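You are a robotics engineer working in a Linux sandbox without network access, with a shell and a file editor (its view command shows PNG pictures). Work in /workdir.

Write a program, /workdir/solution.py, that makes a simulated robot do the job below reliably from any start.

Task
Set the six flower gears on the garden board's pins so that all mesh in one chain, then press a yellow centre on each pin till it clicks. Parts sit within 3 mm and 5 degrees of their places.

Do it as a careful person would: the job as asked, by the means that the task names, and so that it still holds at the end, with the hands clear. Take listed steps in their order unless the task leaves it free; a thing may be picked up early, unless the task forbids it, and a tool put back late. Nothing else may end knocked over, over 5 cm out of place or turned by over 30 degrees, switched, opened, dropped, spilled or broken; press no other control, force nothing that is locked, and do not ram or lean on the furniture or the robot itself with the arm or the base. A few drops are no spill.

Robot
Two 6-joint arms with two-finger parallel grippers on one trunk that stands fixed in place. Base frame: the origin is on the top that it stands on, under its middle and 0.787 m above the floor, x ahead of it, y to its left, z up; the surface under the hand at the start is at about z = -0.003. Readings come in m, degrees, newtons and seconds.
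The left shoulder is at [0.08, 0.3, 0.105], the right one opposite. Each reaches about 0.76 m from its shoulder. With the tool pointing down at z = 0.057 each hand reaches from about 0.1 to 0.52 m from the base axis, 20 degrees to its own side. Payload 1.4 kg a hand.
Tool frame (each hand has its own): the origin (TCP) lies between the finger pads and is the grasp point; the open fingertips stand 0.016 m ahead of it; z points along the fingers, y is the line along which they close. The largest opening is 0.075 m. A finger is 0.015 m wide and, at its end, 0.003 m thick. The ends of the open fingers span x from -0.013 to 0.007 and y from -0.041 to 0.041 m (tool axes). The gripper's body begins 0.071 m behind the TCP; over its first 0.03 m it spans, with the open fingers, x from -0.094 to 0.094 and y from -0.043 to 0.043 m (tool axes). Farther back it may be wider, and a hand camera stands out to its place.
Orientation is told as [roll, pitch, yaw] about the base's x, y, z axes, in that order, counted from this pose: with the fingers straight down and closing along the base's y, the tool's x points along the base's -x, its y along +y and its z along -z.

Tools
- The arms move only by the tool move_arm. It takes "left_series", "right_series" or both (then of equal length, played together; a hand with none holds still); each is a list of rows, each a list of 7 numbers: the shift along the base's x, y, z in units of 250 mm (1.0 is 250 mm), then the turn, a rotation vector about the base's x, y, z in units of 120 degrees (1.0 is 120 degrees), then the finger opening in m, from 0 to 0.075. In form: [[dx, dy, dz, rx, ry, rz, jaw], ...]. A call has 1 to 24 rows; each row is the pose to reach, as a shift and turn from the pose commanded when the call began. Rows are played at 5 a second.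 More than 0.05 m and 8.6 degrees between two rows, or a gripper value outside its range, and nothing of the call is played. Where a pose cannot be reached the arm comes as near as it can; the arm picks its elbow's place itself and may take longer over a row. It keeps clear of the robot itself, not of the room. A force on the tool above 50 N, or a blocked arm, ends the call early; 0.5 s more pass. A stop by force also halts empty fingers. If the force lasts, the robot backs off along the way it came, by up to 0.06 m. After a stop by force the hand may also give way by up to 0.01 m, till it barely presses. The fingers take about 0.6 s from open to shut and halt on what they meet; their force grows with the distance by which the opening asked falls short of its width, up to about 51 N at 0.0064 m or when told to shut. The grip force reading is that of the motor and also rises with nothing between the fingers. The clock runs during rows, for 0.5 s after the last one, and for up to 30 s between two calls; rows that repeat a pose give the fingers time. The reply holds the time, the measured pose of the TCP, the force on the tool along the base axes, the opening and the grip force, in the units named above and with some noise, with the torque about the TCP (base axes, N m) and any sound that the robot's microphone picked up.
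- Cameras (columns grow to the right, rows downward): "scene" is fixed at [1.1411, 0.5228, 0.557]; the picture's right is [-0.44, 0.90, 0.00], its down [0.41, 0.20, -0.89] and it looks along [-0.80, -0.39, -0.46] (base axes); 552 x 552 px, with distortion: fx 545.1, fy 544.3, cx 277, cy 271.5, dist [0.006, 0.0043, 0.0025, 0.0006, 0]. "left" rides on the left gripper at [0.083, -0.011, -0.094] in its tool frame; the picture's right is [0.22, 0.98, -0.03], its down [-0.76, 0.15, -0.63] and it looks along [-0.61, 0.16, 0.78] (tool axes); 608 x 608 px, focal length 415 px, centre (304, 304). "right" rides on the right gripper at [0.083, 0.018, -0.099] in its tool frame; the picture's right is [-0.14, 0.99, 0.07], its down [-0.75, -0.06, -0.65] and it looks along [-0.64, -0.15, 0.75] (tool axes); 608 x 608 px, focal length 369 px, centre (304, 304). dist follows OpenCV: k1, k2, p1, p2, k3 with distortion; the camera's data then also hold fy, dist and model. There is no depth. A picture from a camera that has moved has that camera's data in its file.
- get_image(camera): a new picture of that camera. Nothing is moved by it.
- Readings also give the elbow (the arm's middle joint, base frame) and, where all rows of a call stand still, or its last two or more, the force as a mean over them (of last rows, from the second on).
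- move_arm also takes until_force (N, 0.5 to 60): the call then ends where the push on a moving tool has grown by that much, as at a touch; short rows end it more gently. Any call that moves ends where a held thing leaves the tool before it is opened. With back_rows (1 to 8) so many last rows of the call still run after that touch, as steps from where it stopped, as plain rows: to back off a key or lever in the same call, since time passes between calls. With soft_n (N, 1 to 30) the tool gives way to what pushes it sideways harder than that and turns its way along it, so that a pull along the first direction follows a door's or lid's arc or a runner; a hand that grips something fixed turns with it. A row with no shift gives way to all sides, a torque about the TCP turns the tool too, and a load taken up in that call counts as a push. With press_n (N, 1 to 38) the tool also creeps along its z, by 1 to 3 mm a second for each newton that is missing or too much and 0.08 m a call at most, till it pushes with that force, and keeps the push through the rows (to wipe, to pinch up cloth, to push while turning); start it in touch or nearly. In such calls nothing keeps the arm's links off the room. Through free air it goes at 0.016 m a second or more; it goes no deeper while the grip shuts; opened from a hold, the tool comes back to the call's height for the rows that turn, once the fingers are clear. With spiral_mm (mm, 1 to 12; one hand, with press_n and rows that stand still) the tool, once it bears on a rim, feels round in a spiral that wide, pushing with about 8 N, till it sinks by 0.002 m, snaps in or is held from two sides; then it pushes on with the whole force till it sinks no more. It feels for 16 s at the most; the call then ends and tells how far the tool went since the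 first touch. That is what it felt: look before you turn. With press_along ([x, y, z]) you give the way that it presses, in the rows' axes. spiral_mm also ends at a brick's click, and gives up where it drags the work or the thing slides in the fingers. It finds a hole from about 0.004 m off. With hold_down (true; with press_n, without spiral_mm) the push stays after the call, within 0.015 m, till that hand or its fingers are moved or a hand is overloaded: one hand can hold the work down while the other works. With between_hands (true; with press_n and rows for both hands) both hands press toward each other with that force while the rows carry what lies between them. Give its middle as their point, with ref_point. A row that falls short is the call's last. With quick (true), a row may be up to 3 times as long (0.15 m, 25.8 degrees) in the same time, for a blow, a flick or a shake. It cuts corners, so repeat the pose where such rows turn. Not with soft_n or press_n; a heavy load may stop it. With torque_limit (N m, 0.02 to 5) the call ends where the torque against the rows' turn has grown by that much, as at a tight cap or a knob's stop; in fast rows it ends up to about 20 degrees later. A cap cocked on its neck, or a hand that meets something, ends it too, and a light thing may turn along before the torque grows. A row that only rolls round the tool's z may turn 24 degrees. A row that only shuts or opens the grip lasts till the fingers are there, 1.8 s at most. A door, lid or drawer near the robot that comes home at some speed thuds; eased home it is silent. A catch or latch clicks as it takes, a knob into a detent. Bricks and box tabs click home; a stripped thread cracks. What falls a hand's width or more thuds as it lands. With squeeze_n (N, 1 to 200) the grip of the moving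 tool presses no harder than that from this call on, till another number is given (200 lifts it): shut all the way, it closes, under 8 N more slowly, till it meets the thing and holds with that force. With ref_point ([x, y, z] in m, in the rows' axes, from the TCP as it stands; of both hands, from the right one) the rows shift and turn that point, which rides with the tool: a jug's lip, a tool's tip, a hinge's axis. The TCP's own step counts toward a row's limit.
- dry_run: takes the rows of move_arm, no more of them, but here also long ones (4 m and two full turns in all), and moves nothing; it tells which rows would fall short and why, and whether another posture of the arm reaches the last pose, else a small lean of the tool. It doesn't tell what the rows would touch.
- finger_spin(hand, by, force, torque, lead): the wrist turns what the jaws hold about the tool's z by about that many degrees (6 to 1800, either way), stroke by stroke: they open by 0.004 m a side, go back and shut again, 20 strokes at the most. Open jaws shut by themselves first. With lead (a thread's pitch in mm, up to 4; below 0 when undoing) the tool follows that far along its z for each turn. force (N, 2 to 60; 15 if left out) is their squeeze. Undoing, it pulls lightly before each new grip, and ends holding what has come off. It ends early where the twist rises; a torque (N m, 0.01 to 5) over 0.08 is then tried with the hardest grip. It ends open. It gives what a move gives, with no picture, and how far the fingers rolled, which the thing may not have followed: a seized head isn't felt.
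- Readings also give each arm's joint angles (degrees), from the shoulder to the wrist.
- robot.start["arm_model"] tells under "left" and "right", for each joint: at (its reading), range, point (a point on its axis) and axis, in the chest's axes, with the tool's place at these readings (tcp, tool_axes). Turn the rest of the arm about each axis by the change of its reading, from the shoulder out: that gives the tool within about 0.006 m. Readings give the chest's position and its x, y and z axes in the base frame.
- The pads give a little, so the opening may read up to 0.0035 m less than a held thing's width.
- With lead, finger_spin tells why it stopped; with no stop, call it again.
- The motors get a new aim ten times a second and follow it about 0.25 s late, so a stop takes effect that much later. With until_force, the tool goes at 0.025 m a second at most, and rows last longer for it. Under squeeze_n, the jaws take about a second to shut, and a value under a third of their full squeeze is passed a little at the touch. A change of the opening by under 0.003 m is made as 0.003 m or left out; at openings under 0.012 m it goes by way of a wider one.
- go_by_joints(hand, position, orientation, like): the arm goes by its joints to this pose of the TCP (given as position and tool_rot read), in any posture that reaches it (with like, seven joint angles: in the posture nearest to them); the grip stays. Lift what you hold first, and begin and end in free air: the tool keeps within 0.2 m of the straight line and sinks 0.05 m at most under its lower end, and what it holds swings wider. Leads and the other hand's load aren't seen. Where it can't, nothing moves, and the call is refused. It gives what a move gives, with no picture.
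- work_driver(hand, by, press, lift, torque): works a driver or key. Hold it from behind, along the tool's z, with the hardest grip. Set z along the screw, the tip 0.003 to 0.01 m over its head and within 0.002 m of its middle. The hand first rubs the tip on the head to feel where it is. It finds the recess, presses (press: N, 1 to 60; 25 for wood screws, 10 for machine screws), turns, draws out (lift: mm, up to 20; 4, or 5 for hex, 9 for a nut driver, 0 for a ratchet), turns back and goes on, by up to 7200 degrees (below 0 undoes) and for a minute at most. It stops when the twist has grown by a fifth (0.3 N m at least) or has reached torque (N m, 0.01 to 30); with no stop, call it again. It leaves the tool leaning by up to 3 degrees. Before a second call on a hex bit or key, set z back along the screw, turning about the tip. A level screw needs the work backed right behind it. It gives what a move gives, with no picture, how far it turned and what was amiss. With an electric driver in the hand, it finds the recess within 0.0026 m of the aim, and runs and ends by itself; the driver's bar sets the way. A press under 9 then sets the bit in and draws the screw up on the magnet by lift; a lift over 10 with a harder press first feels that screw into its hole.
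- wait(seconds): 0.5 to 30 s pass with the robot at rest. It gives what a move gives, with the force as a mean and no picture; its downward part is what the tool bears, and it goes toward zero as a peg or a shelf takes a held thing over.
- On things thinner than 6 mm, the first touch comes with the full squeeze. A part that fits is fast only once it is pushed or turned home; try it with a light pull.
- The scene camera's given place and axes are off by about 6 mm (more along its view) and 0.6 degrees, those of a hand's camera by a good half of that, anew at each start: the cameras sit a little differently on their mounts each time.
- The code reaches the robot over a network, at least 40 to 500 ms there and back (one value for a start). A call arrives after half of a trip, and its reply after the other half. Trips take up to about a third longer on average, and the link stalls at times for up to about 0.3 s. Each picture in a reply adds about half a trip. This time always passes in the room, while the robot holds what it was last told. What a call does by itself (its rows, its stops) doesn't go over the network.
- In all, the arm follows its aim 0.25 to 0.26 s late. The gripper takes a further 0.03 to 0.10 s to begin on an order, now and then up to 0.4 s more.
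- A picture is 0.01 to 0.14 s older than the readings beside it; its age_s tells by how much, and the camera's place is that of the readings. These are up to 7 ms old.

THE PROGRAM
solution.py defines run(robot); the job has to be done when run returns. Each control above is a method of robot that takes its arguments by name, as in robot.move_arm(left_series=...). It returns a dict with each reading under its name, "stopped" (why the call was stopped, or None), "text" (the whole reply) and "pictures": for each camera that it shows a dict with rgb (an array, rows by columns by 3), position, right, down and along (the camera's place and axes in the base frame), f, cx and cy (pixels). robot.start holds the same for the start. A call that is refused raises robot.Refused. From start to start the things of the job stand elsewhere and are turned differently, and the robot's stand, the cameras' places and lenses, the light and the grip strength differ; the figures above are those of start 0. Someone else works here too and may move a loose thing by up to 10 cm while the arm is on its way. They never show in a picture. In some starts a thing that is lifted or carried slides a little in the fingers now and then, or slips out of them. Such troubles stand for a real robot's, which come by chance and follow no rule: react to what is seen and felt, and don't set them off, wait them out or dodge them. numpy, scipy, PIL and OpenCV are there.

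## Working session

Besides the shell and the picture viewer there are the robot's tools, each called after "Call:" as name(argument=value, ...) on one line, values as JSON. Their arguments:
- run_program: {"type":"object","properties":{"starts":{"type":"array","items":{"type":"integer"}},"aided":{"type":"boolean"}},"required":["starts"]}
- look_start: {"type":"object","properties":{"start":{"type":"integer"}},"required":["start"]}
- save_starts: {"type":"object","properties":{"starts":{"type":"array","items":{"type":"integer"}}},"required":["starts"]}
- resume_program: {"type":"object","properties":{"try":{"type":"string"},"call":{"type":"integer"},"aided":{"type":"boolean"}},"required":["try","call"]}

Start 0 reads:
time: 0.0
left_position: [0.3951, 0.2961, 0.1155]
left_tool_rot: [-0.3, 1.4, 0.1]
left_contact_force: [-0.6, 0.3, -0.5]
left_wrist_torque: [0.01, 0.0, -0.02]
left_width: 0.0749
left_gripper_force: 0.1
left_joint angles: [0.4, 25.4, 0.0, 75.9, 80.1, 89.7, 0.6]
left_elbow: [0.1933, 0.2991, 0.3439]
right_position: [0.3968, -0.2952, 0.1209]
right_tool_rot: [0.5, 1.8, 0.0]
right_contact_force: [-0.5, 0.2, -0.2]
right_wrist_torque: [0.0, 0.01, 0.0]
right_width: 0.0749
right_gripper_force: 0.1
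right_joint angles: [0.5, 26.2, 0.0, 73.5, 82.0, 89.5, 0.5]
right_elbow: [0.1958, -0.2992, 0.342]
chest position: [0.0001, 0.0001, 0.1051]
chest axes: [[1.0, 0.0, 0.0], [0.0, 1.0, 0.0], [0.0, 0.0, 1.0]]
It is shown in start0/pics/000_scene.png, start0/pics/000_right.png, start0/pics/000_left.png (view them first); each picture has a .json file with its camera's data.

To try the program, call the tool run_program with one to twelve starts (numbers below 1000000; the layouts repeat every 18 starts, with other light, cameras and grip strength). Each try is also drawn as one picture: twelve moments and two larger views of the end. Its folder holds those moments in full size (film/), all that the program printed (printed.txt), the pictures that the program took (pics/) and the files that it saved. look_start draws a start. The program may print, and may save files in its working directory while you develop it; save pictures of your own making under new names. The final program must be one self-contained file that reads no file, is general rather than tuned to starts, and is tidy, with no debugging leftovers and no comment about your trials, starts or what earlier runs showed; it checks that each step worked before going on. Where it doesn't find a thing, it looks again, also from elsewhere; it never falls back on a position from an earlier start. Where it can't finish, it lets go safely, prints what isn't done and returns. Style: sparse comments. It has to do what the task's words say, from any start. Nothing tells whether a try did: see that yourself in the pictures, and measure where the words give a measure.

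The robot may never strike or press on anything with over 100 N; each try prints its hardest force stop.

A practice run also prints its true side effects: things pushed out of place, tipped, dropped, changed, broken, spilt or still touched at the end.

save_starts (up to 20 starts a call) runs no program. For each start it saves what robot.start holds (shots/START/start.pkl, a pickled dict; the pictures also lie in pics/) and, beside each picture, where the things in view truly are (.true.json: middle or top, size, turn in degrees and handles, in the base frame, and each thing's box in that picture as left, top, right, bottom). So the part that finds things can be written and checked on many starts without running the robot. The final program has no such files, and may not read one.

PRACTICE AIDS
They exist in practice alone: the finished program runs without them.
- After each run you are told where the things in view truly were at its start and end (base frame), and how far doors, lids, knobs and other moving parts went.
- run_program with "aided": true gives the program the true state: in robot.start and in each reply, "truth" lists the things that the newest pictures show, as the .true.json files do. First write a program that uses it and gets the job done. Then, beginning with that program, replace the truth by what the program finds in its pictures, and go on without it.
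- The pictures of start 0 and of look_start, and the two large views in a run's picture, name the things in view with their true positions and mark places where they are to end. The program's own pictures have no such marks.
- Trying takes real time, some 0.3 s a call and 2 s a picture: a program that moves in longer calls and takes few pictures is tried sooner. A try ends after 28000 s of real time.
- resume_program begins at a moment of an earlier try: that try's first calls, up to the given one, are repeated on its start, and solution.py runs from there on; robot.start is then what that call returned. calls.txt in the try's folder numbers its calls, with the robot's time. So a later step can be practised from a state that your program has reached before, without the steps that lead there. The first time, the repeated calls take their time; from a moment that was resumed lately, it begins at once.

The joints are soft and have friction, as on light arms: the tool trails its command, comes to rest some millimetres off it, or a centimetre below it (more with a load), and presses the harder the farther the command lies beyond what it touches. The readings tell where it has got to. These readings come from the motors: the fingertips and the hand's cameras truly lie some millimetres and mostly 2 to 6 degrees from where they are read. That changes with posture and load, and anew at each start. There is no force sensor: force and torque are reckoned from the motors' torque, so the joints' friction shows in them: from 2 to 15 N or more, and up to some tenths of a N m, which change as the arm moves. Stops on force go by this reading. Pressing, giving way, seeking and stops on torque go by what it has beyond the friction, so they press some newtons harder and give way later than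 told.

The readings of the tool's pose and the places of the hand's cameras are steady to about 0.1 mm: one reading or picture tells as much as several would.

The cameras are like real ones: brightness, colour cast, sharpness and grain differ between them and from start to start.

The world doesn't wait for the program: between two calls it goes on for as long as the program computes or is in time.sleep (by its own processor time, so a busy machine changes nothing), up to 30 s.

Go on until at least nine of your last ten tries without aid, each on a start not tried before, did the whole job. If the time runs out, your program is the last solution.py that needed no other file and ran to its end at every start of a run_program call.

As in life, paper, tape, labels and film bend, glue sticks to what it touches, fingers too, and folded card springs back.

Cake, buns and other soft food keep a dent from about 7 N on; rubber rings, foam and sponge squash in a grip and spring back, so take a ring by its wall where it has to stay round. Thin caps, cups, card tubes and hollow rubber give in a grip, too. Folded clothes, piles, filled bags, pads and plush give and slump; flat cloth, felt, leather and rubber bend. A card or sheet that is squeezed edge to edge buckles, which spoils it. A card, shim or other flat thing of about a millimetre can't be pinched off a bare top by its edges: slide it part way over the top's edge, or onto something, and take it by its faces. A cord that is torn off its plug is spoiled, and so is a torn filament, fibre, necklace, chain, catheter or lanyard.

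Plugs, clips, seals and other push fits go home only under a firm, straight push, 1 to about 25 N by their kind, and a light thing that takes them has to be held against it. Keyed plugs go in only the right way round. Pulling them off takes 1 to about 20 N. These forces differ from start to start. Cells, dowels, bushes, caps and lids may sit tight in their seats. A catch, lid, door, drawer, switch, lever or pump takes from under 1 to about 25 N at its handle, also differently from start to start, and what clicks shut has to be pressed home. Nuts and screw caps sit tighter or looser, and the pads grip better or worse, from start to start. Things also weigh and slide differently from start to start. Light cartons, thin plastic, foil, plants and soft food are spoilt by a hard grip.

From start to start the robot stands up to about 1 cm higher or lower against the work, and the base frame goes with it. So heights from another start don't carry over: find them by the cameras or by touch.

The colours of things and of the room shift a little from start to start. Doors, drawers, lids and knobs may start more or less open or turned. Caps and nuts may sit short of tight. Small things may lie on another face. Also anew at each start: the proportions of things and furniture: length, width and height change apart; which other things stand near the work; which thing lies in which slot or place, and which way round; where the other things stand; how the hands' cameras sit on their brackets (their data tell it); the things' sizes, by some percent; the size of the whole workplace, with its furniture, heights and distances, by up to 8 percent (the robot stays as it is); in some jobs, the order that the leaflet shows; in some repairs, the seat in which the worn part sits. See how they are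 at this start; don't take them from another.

```bash
cd /workdir && ls -laR . | head -50 && cat start0/pics/*.json && nproc && free -g && python3 -V
```

```text
.:
total 16
drwxr-xr-x  4 agent agent 4096 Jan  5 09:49 .
drwxr-xr-x 22 root  root  4096 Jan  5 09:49 ..
drwxr-xr-x  2 agent agent 4096 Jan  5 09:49 pics
drwxr-xr-x  3 agent agent 4096 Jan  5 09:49 start0

./pics:
total 8
drwxr-xr-x 2 agent agent 4096 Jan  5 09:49 .
drwxr-xr-x 4 agent agent 4096 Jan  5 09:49 ..

./start0:
total 12
drwxr-xr-x 3 agent agent 4096 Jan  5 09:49 .
drwxr-xr-x 4 agent agent 4096 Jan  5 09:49 ..
drwxr-xr-x 2 agent agent 4096 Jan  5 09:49 pics

./start0/pics:
total 1484
drwxr-xr-x 2 agent agent   4096 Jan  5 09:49 .
drwxr-xr-x 3 agent agent   4096 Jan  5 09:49 ..
-rw-r--r-- 1 agent agent    197 Jan  1  1970 000_left.json
-rw-r--r-- 1 agent agent 531167 Jan  1  1970 000_left.png
-rw-r--r-- 1 agent agent    199 Jan  1  1970 000_right.json
-rw-r--r-- 1 agent agent 453779 Jan  1  1970 000_right.png
-rw-r--r-- 1 agent agent    273 Jan  1  1970 000_scene.json
-rw-r--r-- 1 agent agent 508011 Jan  1  1970 000_scene.png
{"position": [0.3153, 0.2854, 0.2107], "right": [-0.2198, 0.9752, 0.027], "down": [0.7779, 0.1585, 0.6082], "along": [0.5888, 0.1546, -0.7933], "f": 414.9, "cx": 304.0, "cy": 304.0, "age_s": 0.037}{"position": [0.3181, -0.2797, 0.2227], "right": [0.1414, 0.9877, -0.0672], "down": [0.7734, -0.0678, 0.6303], "along": [0.618, -0.141, -0.7734], "f": 369.1, "cx": 304.0, "cy": 304.0, "age_s": 0.035}{"position": [1.1411, 0.5228, 0.557], "right": [-0.4354, 0.9002, 0.0], "down": [0.4098, 0.1982, -0.8904], "along": [-0.8015, -0.3877, -0.4553], "f": 545.1, "cx": 277.0, "cy": 271.5, "fy": 544.3, "dist": [0.006, 0.0043, 0.0025, 0.0006, 0], "model": "radial", "age_s": 0.047}2
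               total        used        free      shared  buff/cache   available
Mem:               3           0           3           0           0           3
Swap:              0           0           0
Python 3.13.15
```

View /workdir/start0/pics/000_scene.png

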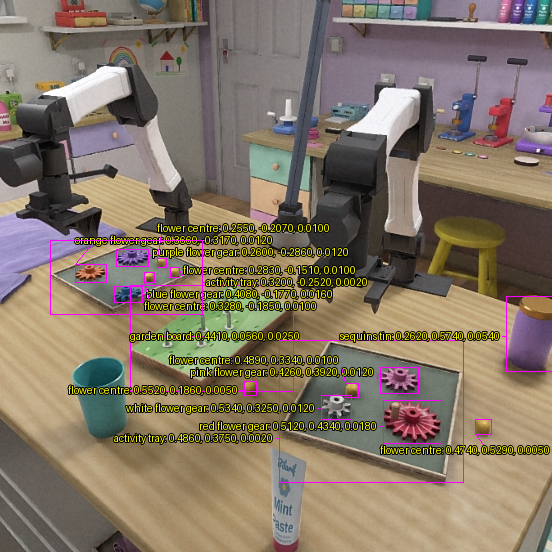

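View /workdir/start0/pics/000_right.png

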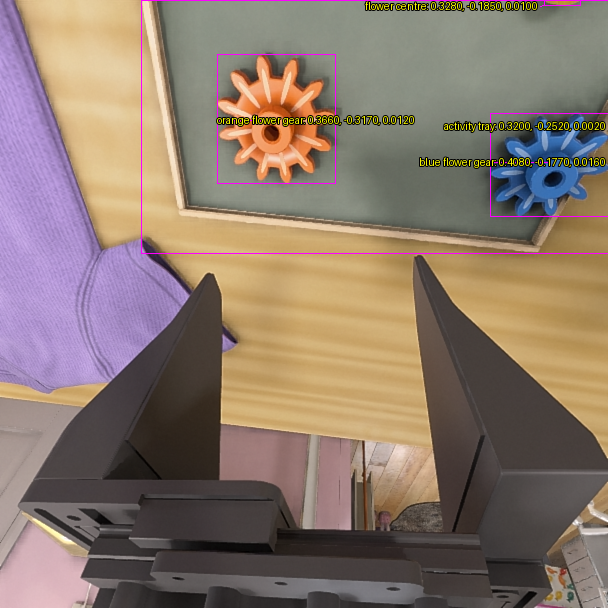

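View /workdir/start0/pics/000_left.png

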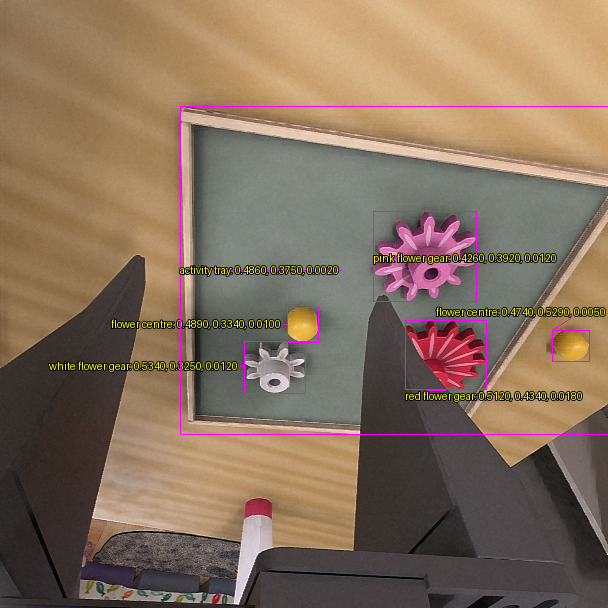

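Call:
save_starts(starts=[0,1,2,3,4,5,6,7,8,9,10,11,12,13,14,15,16,17])

```text
shots/0: start.pkl, pics/000_scene.true.json, pics/000_right.true.json, pics/000_left.true.json
shots/1: start.pkl, pics/000_scene.true.json, pics/000_right.true.json, pics/000_left.true.json
shots/2: start.pkl, pics/000_scene.true.json, pics/000_right.true.json, pics/000_left.true.json
shots/3: start.pkl, pics/000_scene.true.json, pics/000_right.true.json, pics/000_left.true.json
shots/4: start.pkl, pics/000_scene.true.json, pics/000_right.true.json, pics/000_left.true.json
shots/5: start.pkl, pics/000_scene.true.json, pics/000_right.true.json, pics/000_left.true.json
shots/6: start.pkl, pics/000_scene.true.json, pics/000_right.true.json, pics/000_left.true.json
shots/7: start.pkl, pics/000_scene.true.json, pics/000_right.true.json, pics/000_left.true.json
shots/8: start.pkl, pics/000_scene.true.json, pics/000_right.true.json, pics/000_left.true.json
shots/9: start.pkl, pics/000_scene.true.json, pics/000_right.true.json, pics/000_left.true.json
shots/10: start.pkl, pics/000_scene.true.json, pics/000_right.true.json, pics/000_left.true.json
shots/11: start.pkl, pics/000_scene.true.json, pics/000_right.true.json, pics/000_left.true.json
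shots/12: start.pkl, pics/000_scene.true.json, pics/000_right.true.json, pics/000_left.true.json
shots/13: start.pkl, pics/000_scene.true.json, pics/000_right.true.json, pics/000_left.true.json
shots/14: start.pkl, pics/000_scene.true.json, pics/000_right.true.json, pics/000_left.true.json
shots/15: start.pkl, pics/000_scene.true.json, pics/000_right.true.json, pics/000_left.true.json
shots/16: start.pkl, pics/000_scene.true.json, pics/000_right.true.json, pics/000_left.true.json
shots/17: start.pkl, pics/000_scene.true.json, pics/000_right.true.json, pics/000_left.true.json
```

```bash
cd /workdir && ls -R shots/0 && cat shots/0/pics/000_scene.true.json && python3 -c "
import pickle
d=pickle.load(open('shots/0/start.pkl','rb'))
for k,v in d.items():
    if k=='pictures':
        for c,p in v.items():
            print(c,{a:(b if a!='rgb' else b.shape) for a,b in p.items()})
    else: print(k,repr(v))
"; pip list 2>/dev/null; which gcc g++ cc
```

```text
shots/0:
pics
start.pkl

shots/0/pics:
000_left.json
000_left.png
000_left.true.json
000_right.json
000_right.png
000_right.true.json
000_scene.json
000_scene.png
000_scene.true.json
{"time_s": 0.0, "things": [{"name": "garden board", "centre": [0.441, 0.056, 0.025], "size": [0.28, 0.159, 0.057], "yaw": -7.0, "tilt": 0, "foot_top_z": [-0.003, 0.053], "box": [130, 285, 293, 391]}, {"name": "red flower gear", "centre": [0.512, 0.434, 0.018], "size": [0.082, 0.082, 0.033], "yaw": -70.0, "tilt": 0, "foot_top_z": [0.002, 0.034], "box": [383, 400, 441, 443]}, {"name": "blue flower gear", "centre": [0.408, -0.177, 0.016], "size": [0.054, 0.052, 0.02], "yaw": 124.0, "tilt": 9, "foot_top_z": [0.0, 0.031], "box": [114, 286, 142, 302]}, {"name": "orange flower gear", "centre": [0.366, -0.317, 0.012], "size": [0.064, 0.064, 0.02],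 "yaw": -30.0, "tilt": 0, "foot_top_z": [0.002, 0.022], "box": [75, 264, 106, 282]}, {"name": "white flower gear", "centre": [0.534, 0.325, 0.012], "size": [0.045, 0.045, 0.02], "yaw": 171.0, "tilt": 0, "foot_top_z": [0.002, 0.022], "box": [321, 395, 351, 419]}, {"name": "pink flower gear", "centre": [0.426, 0.392, 0.012], "size": [0.058, 0.059, 0.02], "yaw": -128.0, "tilt": 0, "foot_top_z": [0.002, 0.022], "box": [380, 367, 418, 393]}, {"name": "purple flower gear", "centre": [0.26, -0.286, 0.012], "size": [0.073, 0.072, 0.02], "yaw": 81.0, "tilt": 0, "foot_top_z": [0.002, 0.022], "box": [116, 249, 148, 266]}, {"name": "flower centre", "centre": [0.474, 0.529, 0.005], "size": [0.02, 0.02, 0.016], "yaw": -89.0, "tilt": 0, "foot_top_z": [-0.003, 0.013], "box": [475, 419, 491, 434]}, {"name": "flower centre", "centre": [0.552, 0.186, 0.005], "size": [0.02, 0.02, 0.016], "yaw": 139.0, "tilt": 0, "foot_top_z": [-0.003, 0.013], "box": [244, 381, 256, 395]}, {"name": "flower centre", "centre": [0.489, 0.334, 0.01], "size": [0.02, 0.02, 0.016], "yaw": 9.0, "tilt": 0, "foot_top_z": [0.002, 0.018], "box": [345, 383, 358, 397]}, {"name": "flower centre", "centre": [0.328, -0.185, 0.01], "size": [0.02, 0.02, 0.016], "yaw": -51.0, "tilt": 0, "foot_top_z": [0.002, 0.018], "box": [144, 272, 154, 282]}, {"name": "flower centre", "centre": [0.283, -0.151, 0.01], "size": [0.02, 0.02, 0.016], "yaw": 174.0, "tilt": 0, "foot_top_z": [0.002, 0.018], "box": [170, 267, 179, 277]}, {"name": "flower centre", "centre": [0.255, -0.207, 0.01], "size": [0.02, 0.02, 0.016], "yaw": -47.0, "tilt": 0, "foot_top_z": [0.002, 0.018], "box": [157, 258, 166, 267]}, {"name": "activity tray", "centre": [0.32, -0.252, 0.002], "size": [0.231, 0.241, 0.011], "yaw": -104.0, "tilt": 0, "foot_top_z": [-0.003, 0.008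], "box": [50, 240, 202, 314]}, {"name": "activity tray", "centre": [0.486, 0.375, 0.002], "size": [0.231, 0.241, 0.011], "yaw": -86.0, "tilt": 0, "foot_top_z": [-0.003, 0.008], "box": [279, 340, 463, 482]}, {"name": "sequins tin", "centre": [0.262, 0.574, 0.054], "size": [0.066, 0.066, 0.114], "yaw": -4.0, "tilt": 0, "foot_top_z": [-0.003, 0.111], "box": [506, 296, 560, 371]}]}stopped None
text 'time: 0.0\nleft_position: [0.3951, 0.2961, 0.1155]\nleft_tool_rot: [-0.3, 1.4, 0.1]\nleft_contact_force: [-0.6, 0.3, -0.5]\nleft_wrist_torque: [0.01, 0.0, -0.02]\nleft_width: 0.0749\nleft_gripper_force: 0.1\nleft_joint angles: [0.4, 25.4, 0.0, 75.9, 80.1, 89.7, 0.6]\nleft_elbow: [0.1933, 0.2991, 0.3439]\nright_position: [0.3968, -0.2952, 0.1209]\nright_tool_rot: [0.5, 1.8, 0.0]\nright_contact_force: [-0.5, 0.2, -0.2]\nright_wrist_torque: [0.0, 0.01, 0.0]\nright_width: 0.0749\nright_gripper_force: 0.1\nright_joint angles: [0.5, 26.2, 0.0, 73.5, 82.0, 89.5, 0.5]\nright_elbow: [0.1958, -0.2992, 0.342]\nchest position: [0.0001, 0.0001, 0.1051]\nchest axes: [[1.0, 0.0, 0.0], [0.0, 1.0, 0.0], [0.0, 0.0, 1.0]]'
time 0.0
left_position [0.3951, 0.2961, 0.1155]
left_tool_rot [-0.3, 1.4, 0.1]
left_contact_force [-0.6, 0.3, -0.5]
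left_wrist_torque [0.01, 0.0, -0.02]
left_width 0.0749
left_gripper_force 0.1
left_joint angles [0.4, 25.4, 0.0, 75.9, 80.1, 89.7, 0.6]
left_elbow [0.1933, 0.2991, 0.3439]
right_position [0.3968, -0.2952, 0.1209]
right_tool_rot [0.5, 1.8, 0.0]
right_contact_force [-0.5, 0.2, -0.2]
right_wrist_torque [0.0, 0.01, 0.0]
right_width 0.0749
right_gripper_force 0.1
right_joint angles [0.5, 26.2, 0.0, 73.5, 82.0, 89.5, 0.5]
right_elbow [0.1958, -0.2992, 0.342]
chest position [0.0001, 0.0001, 0.1051]
chest axes [[1.0, 0.0, 0.0], [0.0, 1.0, 0.0], [0.0, 0.0, 1.0]]
scene {'position': array([1.1411, 0.5228, 0.557 ]), 'right': array([-0.4354,  0.9002,  0.    ]), 'down': array([ 0.4098,  0.1982, -0.8904]), 'along': array([-0.8015, -0.3877, -0.4553]), 'f': 545.1, 'cx': 277.0, 'cy': 271.5, 'fy': 544.3, 'dist': array([0.006 , 0.0043, 0.0025, 0.0006, 0.    ]), 'model': 'radial', 'age_s': 0.047, 'rgb': (552, 552, 3)}
right {'position': array([ 0.3181, -0.2797,  0.2227]), 'right': array([ 0.1414,  0.9877, -0.0672]), 'down': array([ 0.7734, -0.0678,  0.6303]), 'along': array([ 0.618 , -0.141 , -0.7734]), 'f': 369.1, 'cx': 304.0, 'cy': 304.0, 'age_s': 0.035, 'rgb': (608, 608, 3)}
left {'position': array([0.3153, 0.2854, 0.2107]), 'right': array([-0.2198,  0.9752,  0.027 ]), 'down': array([0.7779, 0.1585, 0.6082]), 'along': array([ 0.5888,  0.1546, -0.7933]), 'f': 414.9, 'cx': 304.0, 'cy': 304.0, 'age_s': 0.037, 'rgb': (608, 608, 3)}
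arm_model {'left': {'at': [0.45, 25.35, 0.0, 75.93, 80.12, 89.73, 0.58], 'range': [[-148.0, 173.0], [-88.0, 118.0], [0.0, 0.0], [2.0, 175.0], [-88.0, 88.0], [2.0, 178.0], [-118.0, 118.0]], 'point': [[0.06, 0.3, -0.0409], [0.08, 0.2998, 0.0], [0.08, 0.2998, 0.0], [0.193, 0.2989, 0.2386], [0.445, 0.297, 0.2495], [0.4827, 0.2967, 0.1746], [0.4424, 0.2969, 0.1403]], 'axis': [[0.0, 0.0, -1.0], [0.0078, 1.0, 0.0], [0.0, 0.0, 0.0], [0.0078, 1.0, 0.0], [0.0078, 1.0, 0.0], [0.9997, -0.0078, -0.0244], [0.0244, 0.0045, 0.9997]], 'slides': [False, False, False, False, False, False, False], 'tcp': [0.3952, 0.2962, 0.0104], 'tool_axes': [[-0.9997, -0.0024, 0.0244], [-0.0025, 1.0, -0.0045], [-0.0244, -0.0045, -0.9997]]}, 'right': {'at': [0.47, 26.19, 0.0, 73.55, 82.03, 89.45, 0.51], 'range': [[-148.0, 173.0], [-88.0, 118.0], [0.0, 0.0], [2.0, 175.0], [-88.0, 88.0], [2.0, 178.0], [-118.0, 118.0]], 'point': [[0.06, -0.3, -0.0409], [0.08, -0.2998, 0.0], [0.08, -0.2998, 0.0], [0.1965, -0.2989, 0.2369], [0.4481, -0.2968, 0.2547], [0.4853, -0.2965, 0.1795], [0.4447, -0.2965, 0.1454]], 'axis': [[0.0, 0.0, 1.0], [-0.0081, 1.0, 0.0], [0.0, 0.0, 0.0], [-0.0081, 1.0, 0.0], [-0.0081, 1.0, 0.0], [-0.9995, -0.0081, 0.0308], [-0.0309, 0.0093, -0.9995]], 'slides': [False, False, False, False, False, False, False], 'tcp': [0.3967, -0.2953, 0.0158], 'tool_axes': [[-0.9995, 0.0008, 0.0309], [0.0011, 1.0, 0.0093], [-0.0309, 0.0093, -0.9995]]}}which: no gcc in (/usr/local/sbin:/usr/local/bin:/usr/sbin:/usr/bin:/sbin:/bin)
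which: no g++ in (/usr/local/sbin:/usr/local/bin:/usr/sbin:/usr/bin:/sbin:/bin)
which: no cc in (/usr/local/sbin:/usr/local/bin:/usr/sbin:/usr/bin:/sbin:/bin)
```

```bash
cd /workdir && mkdir -p v && python3 -c "
import numpy,scipy,cv2,PIL
print(numpy.__version__,scipy.__version__,cv2.__version__,PIL.__version__)
try:
    import matplotlib; print('mpl')
except Exception as e: print(e)
import pickle, json, numpy as np
from PIL import Image
for g in range(3):
    ims=[]
    for s in range(g*6,g*6+6):
        d=pickle.load(open(f'shots/{s}/start.pkl','rb'))
        ims.append(cv2.resize(d['pictures']['scene']['rgb'],(552,552)))
    Image.fromarray(np.vstack([np.hstack(ims[:3]),np.hstack(ims[3:])])).save(f'v/scenes{g}.png')
for s in range(18):
    d=pickle.load(open(f'shots/{s}/start.pkl','rb'))
    print('---',s,d['pictures']['scene']['position'],d['pictures']['scene']['rgb'].shape,d['pictures']['scene']['f'],[ (d['pictures'][c]['f'],d['pictures'][c]['rgb'].shape[:2],'dist' in d['pictures'][c]) for c in ('left','right')], d['left_position'], d['right_position'])
    T={}
    for c in ('scene','left','right'):
        for t in json.load(open(f'shots/{s}/pics/000_{c}.true.json'))['things']:
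            T[(t['name'],tuple(t['centre']))]=t
    if s<6:
      for t in T.values(): print('  ',t['name'],t['centre'],t['size'],t['yaw'],t['tilt'],t['foot_top_z'],[k for k in t if k not in ('name','centre','size','yaw','tilt','foot_top_z','box')])
"
```

```text
2.3.5 1.16.1 4.12.0 12.3.0
No module named 'matplotlib'
--- 0 [1.1411 0.5228 0.557 ] (552, 552, 3) 545.1 [(414.9, (608, 608), False), (369.1, (608, 608), False)] [0.3951, 0.2961, 0.1155] [0.3968, -0.2952, 0.1209]
   garden board [0.441, 0.056, 0.025] [0.28, 0.159, 0.057] -7.0 0 [-0.003, 0.053] []
   red flower gear [0.512, 0.434, 0.018] [0.082, 0.082, 0.033] -70.0 0 [0.002, 0.034] []
   blue flower gear [0.408, -0.177, 0.016] [0.054, 0.052, 0.02] 124.0 9 [0.0, 0.031] []
   orange flower gear [0.366, -0.317, 0.012] [0.064, 0.064, 0.02] -30.0 0 [0.002, 0.022] []
   white flower gear [0.534, 0.325, 0.012] [0.045, 0.045, 0.02] 171.0 0 [0.002, 0.022] []
   pink flower gear [0.426, 0.392, 0.012] [0.058, 0.059, 0.02] -128.0 0 [0.002, 0.022] []
   purple flower gear [0.26, -0.286, 0.012] [0.073, 0.072, 0.02] 81.0 0 [0.002, 0.022] []
   flower centre [0.474, 0.529, 0.005] [0.02, 0.02, 0.016] -89.0 0 [-0.003, 0.013] []
   flower centre [0.552, 0.186, 0.005] [0.02, 0.02, 0.016] 139.0 0 [-0.003, 0.013] []
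   flower centre [0.489, 0.334, 0.01] [0.02, 0.02, 0.016] 9.0 0 [0.002, 0.018] []
   flower centre [0.328, -0.185, 0.01] [0.02, 0.02, 0.016] -51.0 0 [0.002, 0.018] []
   flower centre [0.283, -0.151, 0.01] [0.02, 0.02, 0.016] 174.0 0 [0.002, 0.018] []
   flower centre [0.255, -0.207, 0.01] [0.02, 0.02, 0.016] -47.0 0 [0.002, 0.018] []
   activity tray [0.32, -0.252, 0.002] [0.231, 0.241, 0.011] -104.0 0 [-0.003, 0.008] []
   activity tray [0.486, 0.375, 0.002] [0.231, 0.241, 0.011] -86.0 0 [-0.003, 0.008] []
   sequins tin [0.262, 0.574, 0.054] [0.066, 0.066, 0.114] -4.0 0 [-0.003, 0.111] []
--- 1 [1.1181 1.0499 0.6696] (552, 552, 3) 752.4 [(427.3, (608, 608), False), (422.5, (608, 608), False)] [0.3978, 0.296, 0.1191] [0.3963, -0.2958, 0.1245]
   garden board [0.462, 0.067, 0.024] [0.277, 0.157, 0.055] -1.0 0 [-0.003, 0.052] []
   red flower gear [0.448, 0.444, 0.017] [0.082, 0.082, 0.032] -26.0 0 [0.001, 0.033] []
   blue flower gear [0.531, -0.078, 0.006] [0.054, 0.052, 0.02] 12.0 0 [-0.003, 0.016] []
   orange flower gear [0.433, -0.286, 0.011] [0.063, 0.063, 0.02] -19.0 0 [0.001, 0.021] []
   white flower gear [0.424, 0.306, 0.011] [0.045, 0.045, 0.02] -62.0 0 [0.001, 0.021] []
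   pink flower gear [0.361, 0.443, 0.011] [0.058, 0.058, 0.02] -35.0 0 [0.001, 0.021] []
   purple flower gear [0.32, -0.275, 0.011] [0.072, 0.071, 0.02] 92.0 0 [0.001, 0.021] []
   flower centre [0.427, 0.356, 0.009] [0.019, 0.019, 0.016] -151.0 0 [0.001, 0.017] []
   flower centre [0.342, 0.556, 0.005] [0.019, 0.019, 0.016] 120.0 0 [-0.003, 0.013] []
   flower centre [0.324, 0.344, 0.009] [0.019, 0.019, 0.016] -165.0 0 [0.001, 0.017] []
   flower centre [0.361, -0.221, 0.009] [0.019, 0.019, 0.016] 71.0 0 [0.001, 0.017] []
   flower centre [0.379, -0.168, 0.009] [0.019, 0.019, 0.016] -50.0 0 [0.001, 0.017] []
   flower centre [0.334, -0.13, 0.009] [0.019, 0.019, 0.016] 173.0 0 [0.001, 0.017] []
   activity tray [0.374, -0.228, 0.002] [0.239, 0.249, 0.012] -93.0 0 [-0.003, 0.008] []
   activity tray [0.394, 0.387, 0.002] [0.239, 0.249, 0.012] -90.0 0 [-0.003, 0.008] []
   toothpaste tube [0.198, 0.149, 0.067] [0.043, 0.031, 0.14] -132.0 0 [-0.003, 0.137] []
--- 2 [0.675  1.0171 0.3657] (552, 552, 3) 641.2 [(349.4, (608, 608), False), (408.8, (608, 608), False)] [0.2236, 0.5088, 0.127] [0.4001, -0.2955, 0.1268]
   garden board [0.25, 0.193, 0.026] [0.314, 0.178, 0.061] -92.0 0 [-0.005, 0.056] []
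   red flower gear [0.342, 0.527, 0.018] [0.093, 0.093, 0.036] 104.0 0 [0.0, 0.035] []
   blue flower gear [0.323, -0.05, 0.014] [0.061, 0.059, 0.022] 125.0 7 [-0.002, 0.03] []
   orange flower gear [0.333, -0.199, 0.011] [0.072, 0.072, 0.022] -17.0 0 [0.0, 0.022] []
   white flower gear [0.366, 0.439, 0.011] [0.051, 0.051, 0.022] 72.0 0 [0.0, 0.022] []
   pink flower gear [0.239, 0.52, 0.011] [0.065, 0.066, 0.022] -91.0 0 [0.0, 0.022] []
   purple flower gear [0.217, -0.192, 0.011] [0.082, 0.08, 0.022] 94.0 0 [0.0, 0.022] []
   flower centre [0.249, 0.443, 0.009] [0.022, 0.022, 0.018] -177.0 0 [0.0, 0.018] []
   flower centre [0.222, 0.661, 0.004] [0.022, 0.022, 0.018] 164.0 0 [-0.005, 0.013] []
   flower centre [0.177, 0.429, 0.009] [0.022, 0.022, 0.018] 136.0 0 [0.0, 0.018] []
   flower centre [0.429, 0.108, 0.004] [0.022, 0.022, 0.018] 111.0 0 [-0.005, 0.013] []
   flower centre [0.324, -0.122, 0.009] [0.022, 0.022, 0.018] 118.0 0 [0.0, 0.018] []
   flower centre [0.182, -0.115, 0.009] [0.022, 0.022, 0.018] 96.0 0 [0.0, 0.018] []
   activity tray [0.284, 0.491, 0.001] [0.246, 0.256, 0.011] -92.0 0 [-0.005, 0.006] []
   activity tray [0.27, -0.142, 0.001] [0.246, 0.256, 0.011] -91.0 0 [-0.005, 0.006] []Traceback (most recent call last):
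  File "<string>", line 23, in <module>
    for t in T.values(): print('  ',t['name'],t['centre'],t['size'],t['yaw'],t['tilt'],t['foot_top_z'],[k for k in t if k not in ('name','centre','size','yaw','tilt','foot_top_z','box')])
                                                          ~^^^^^^^^
KeyError: 'size'
```

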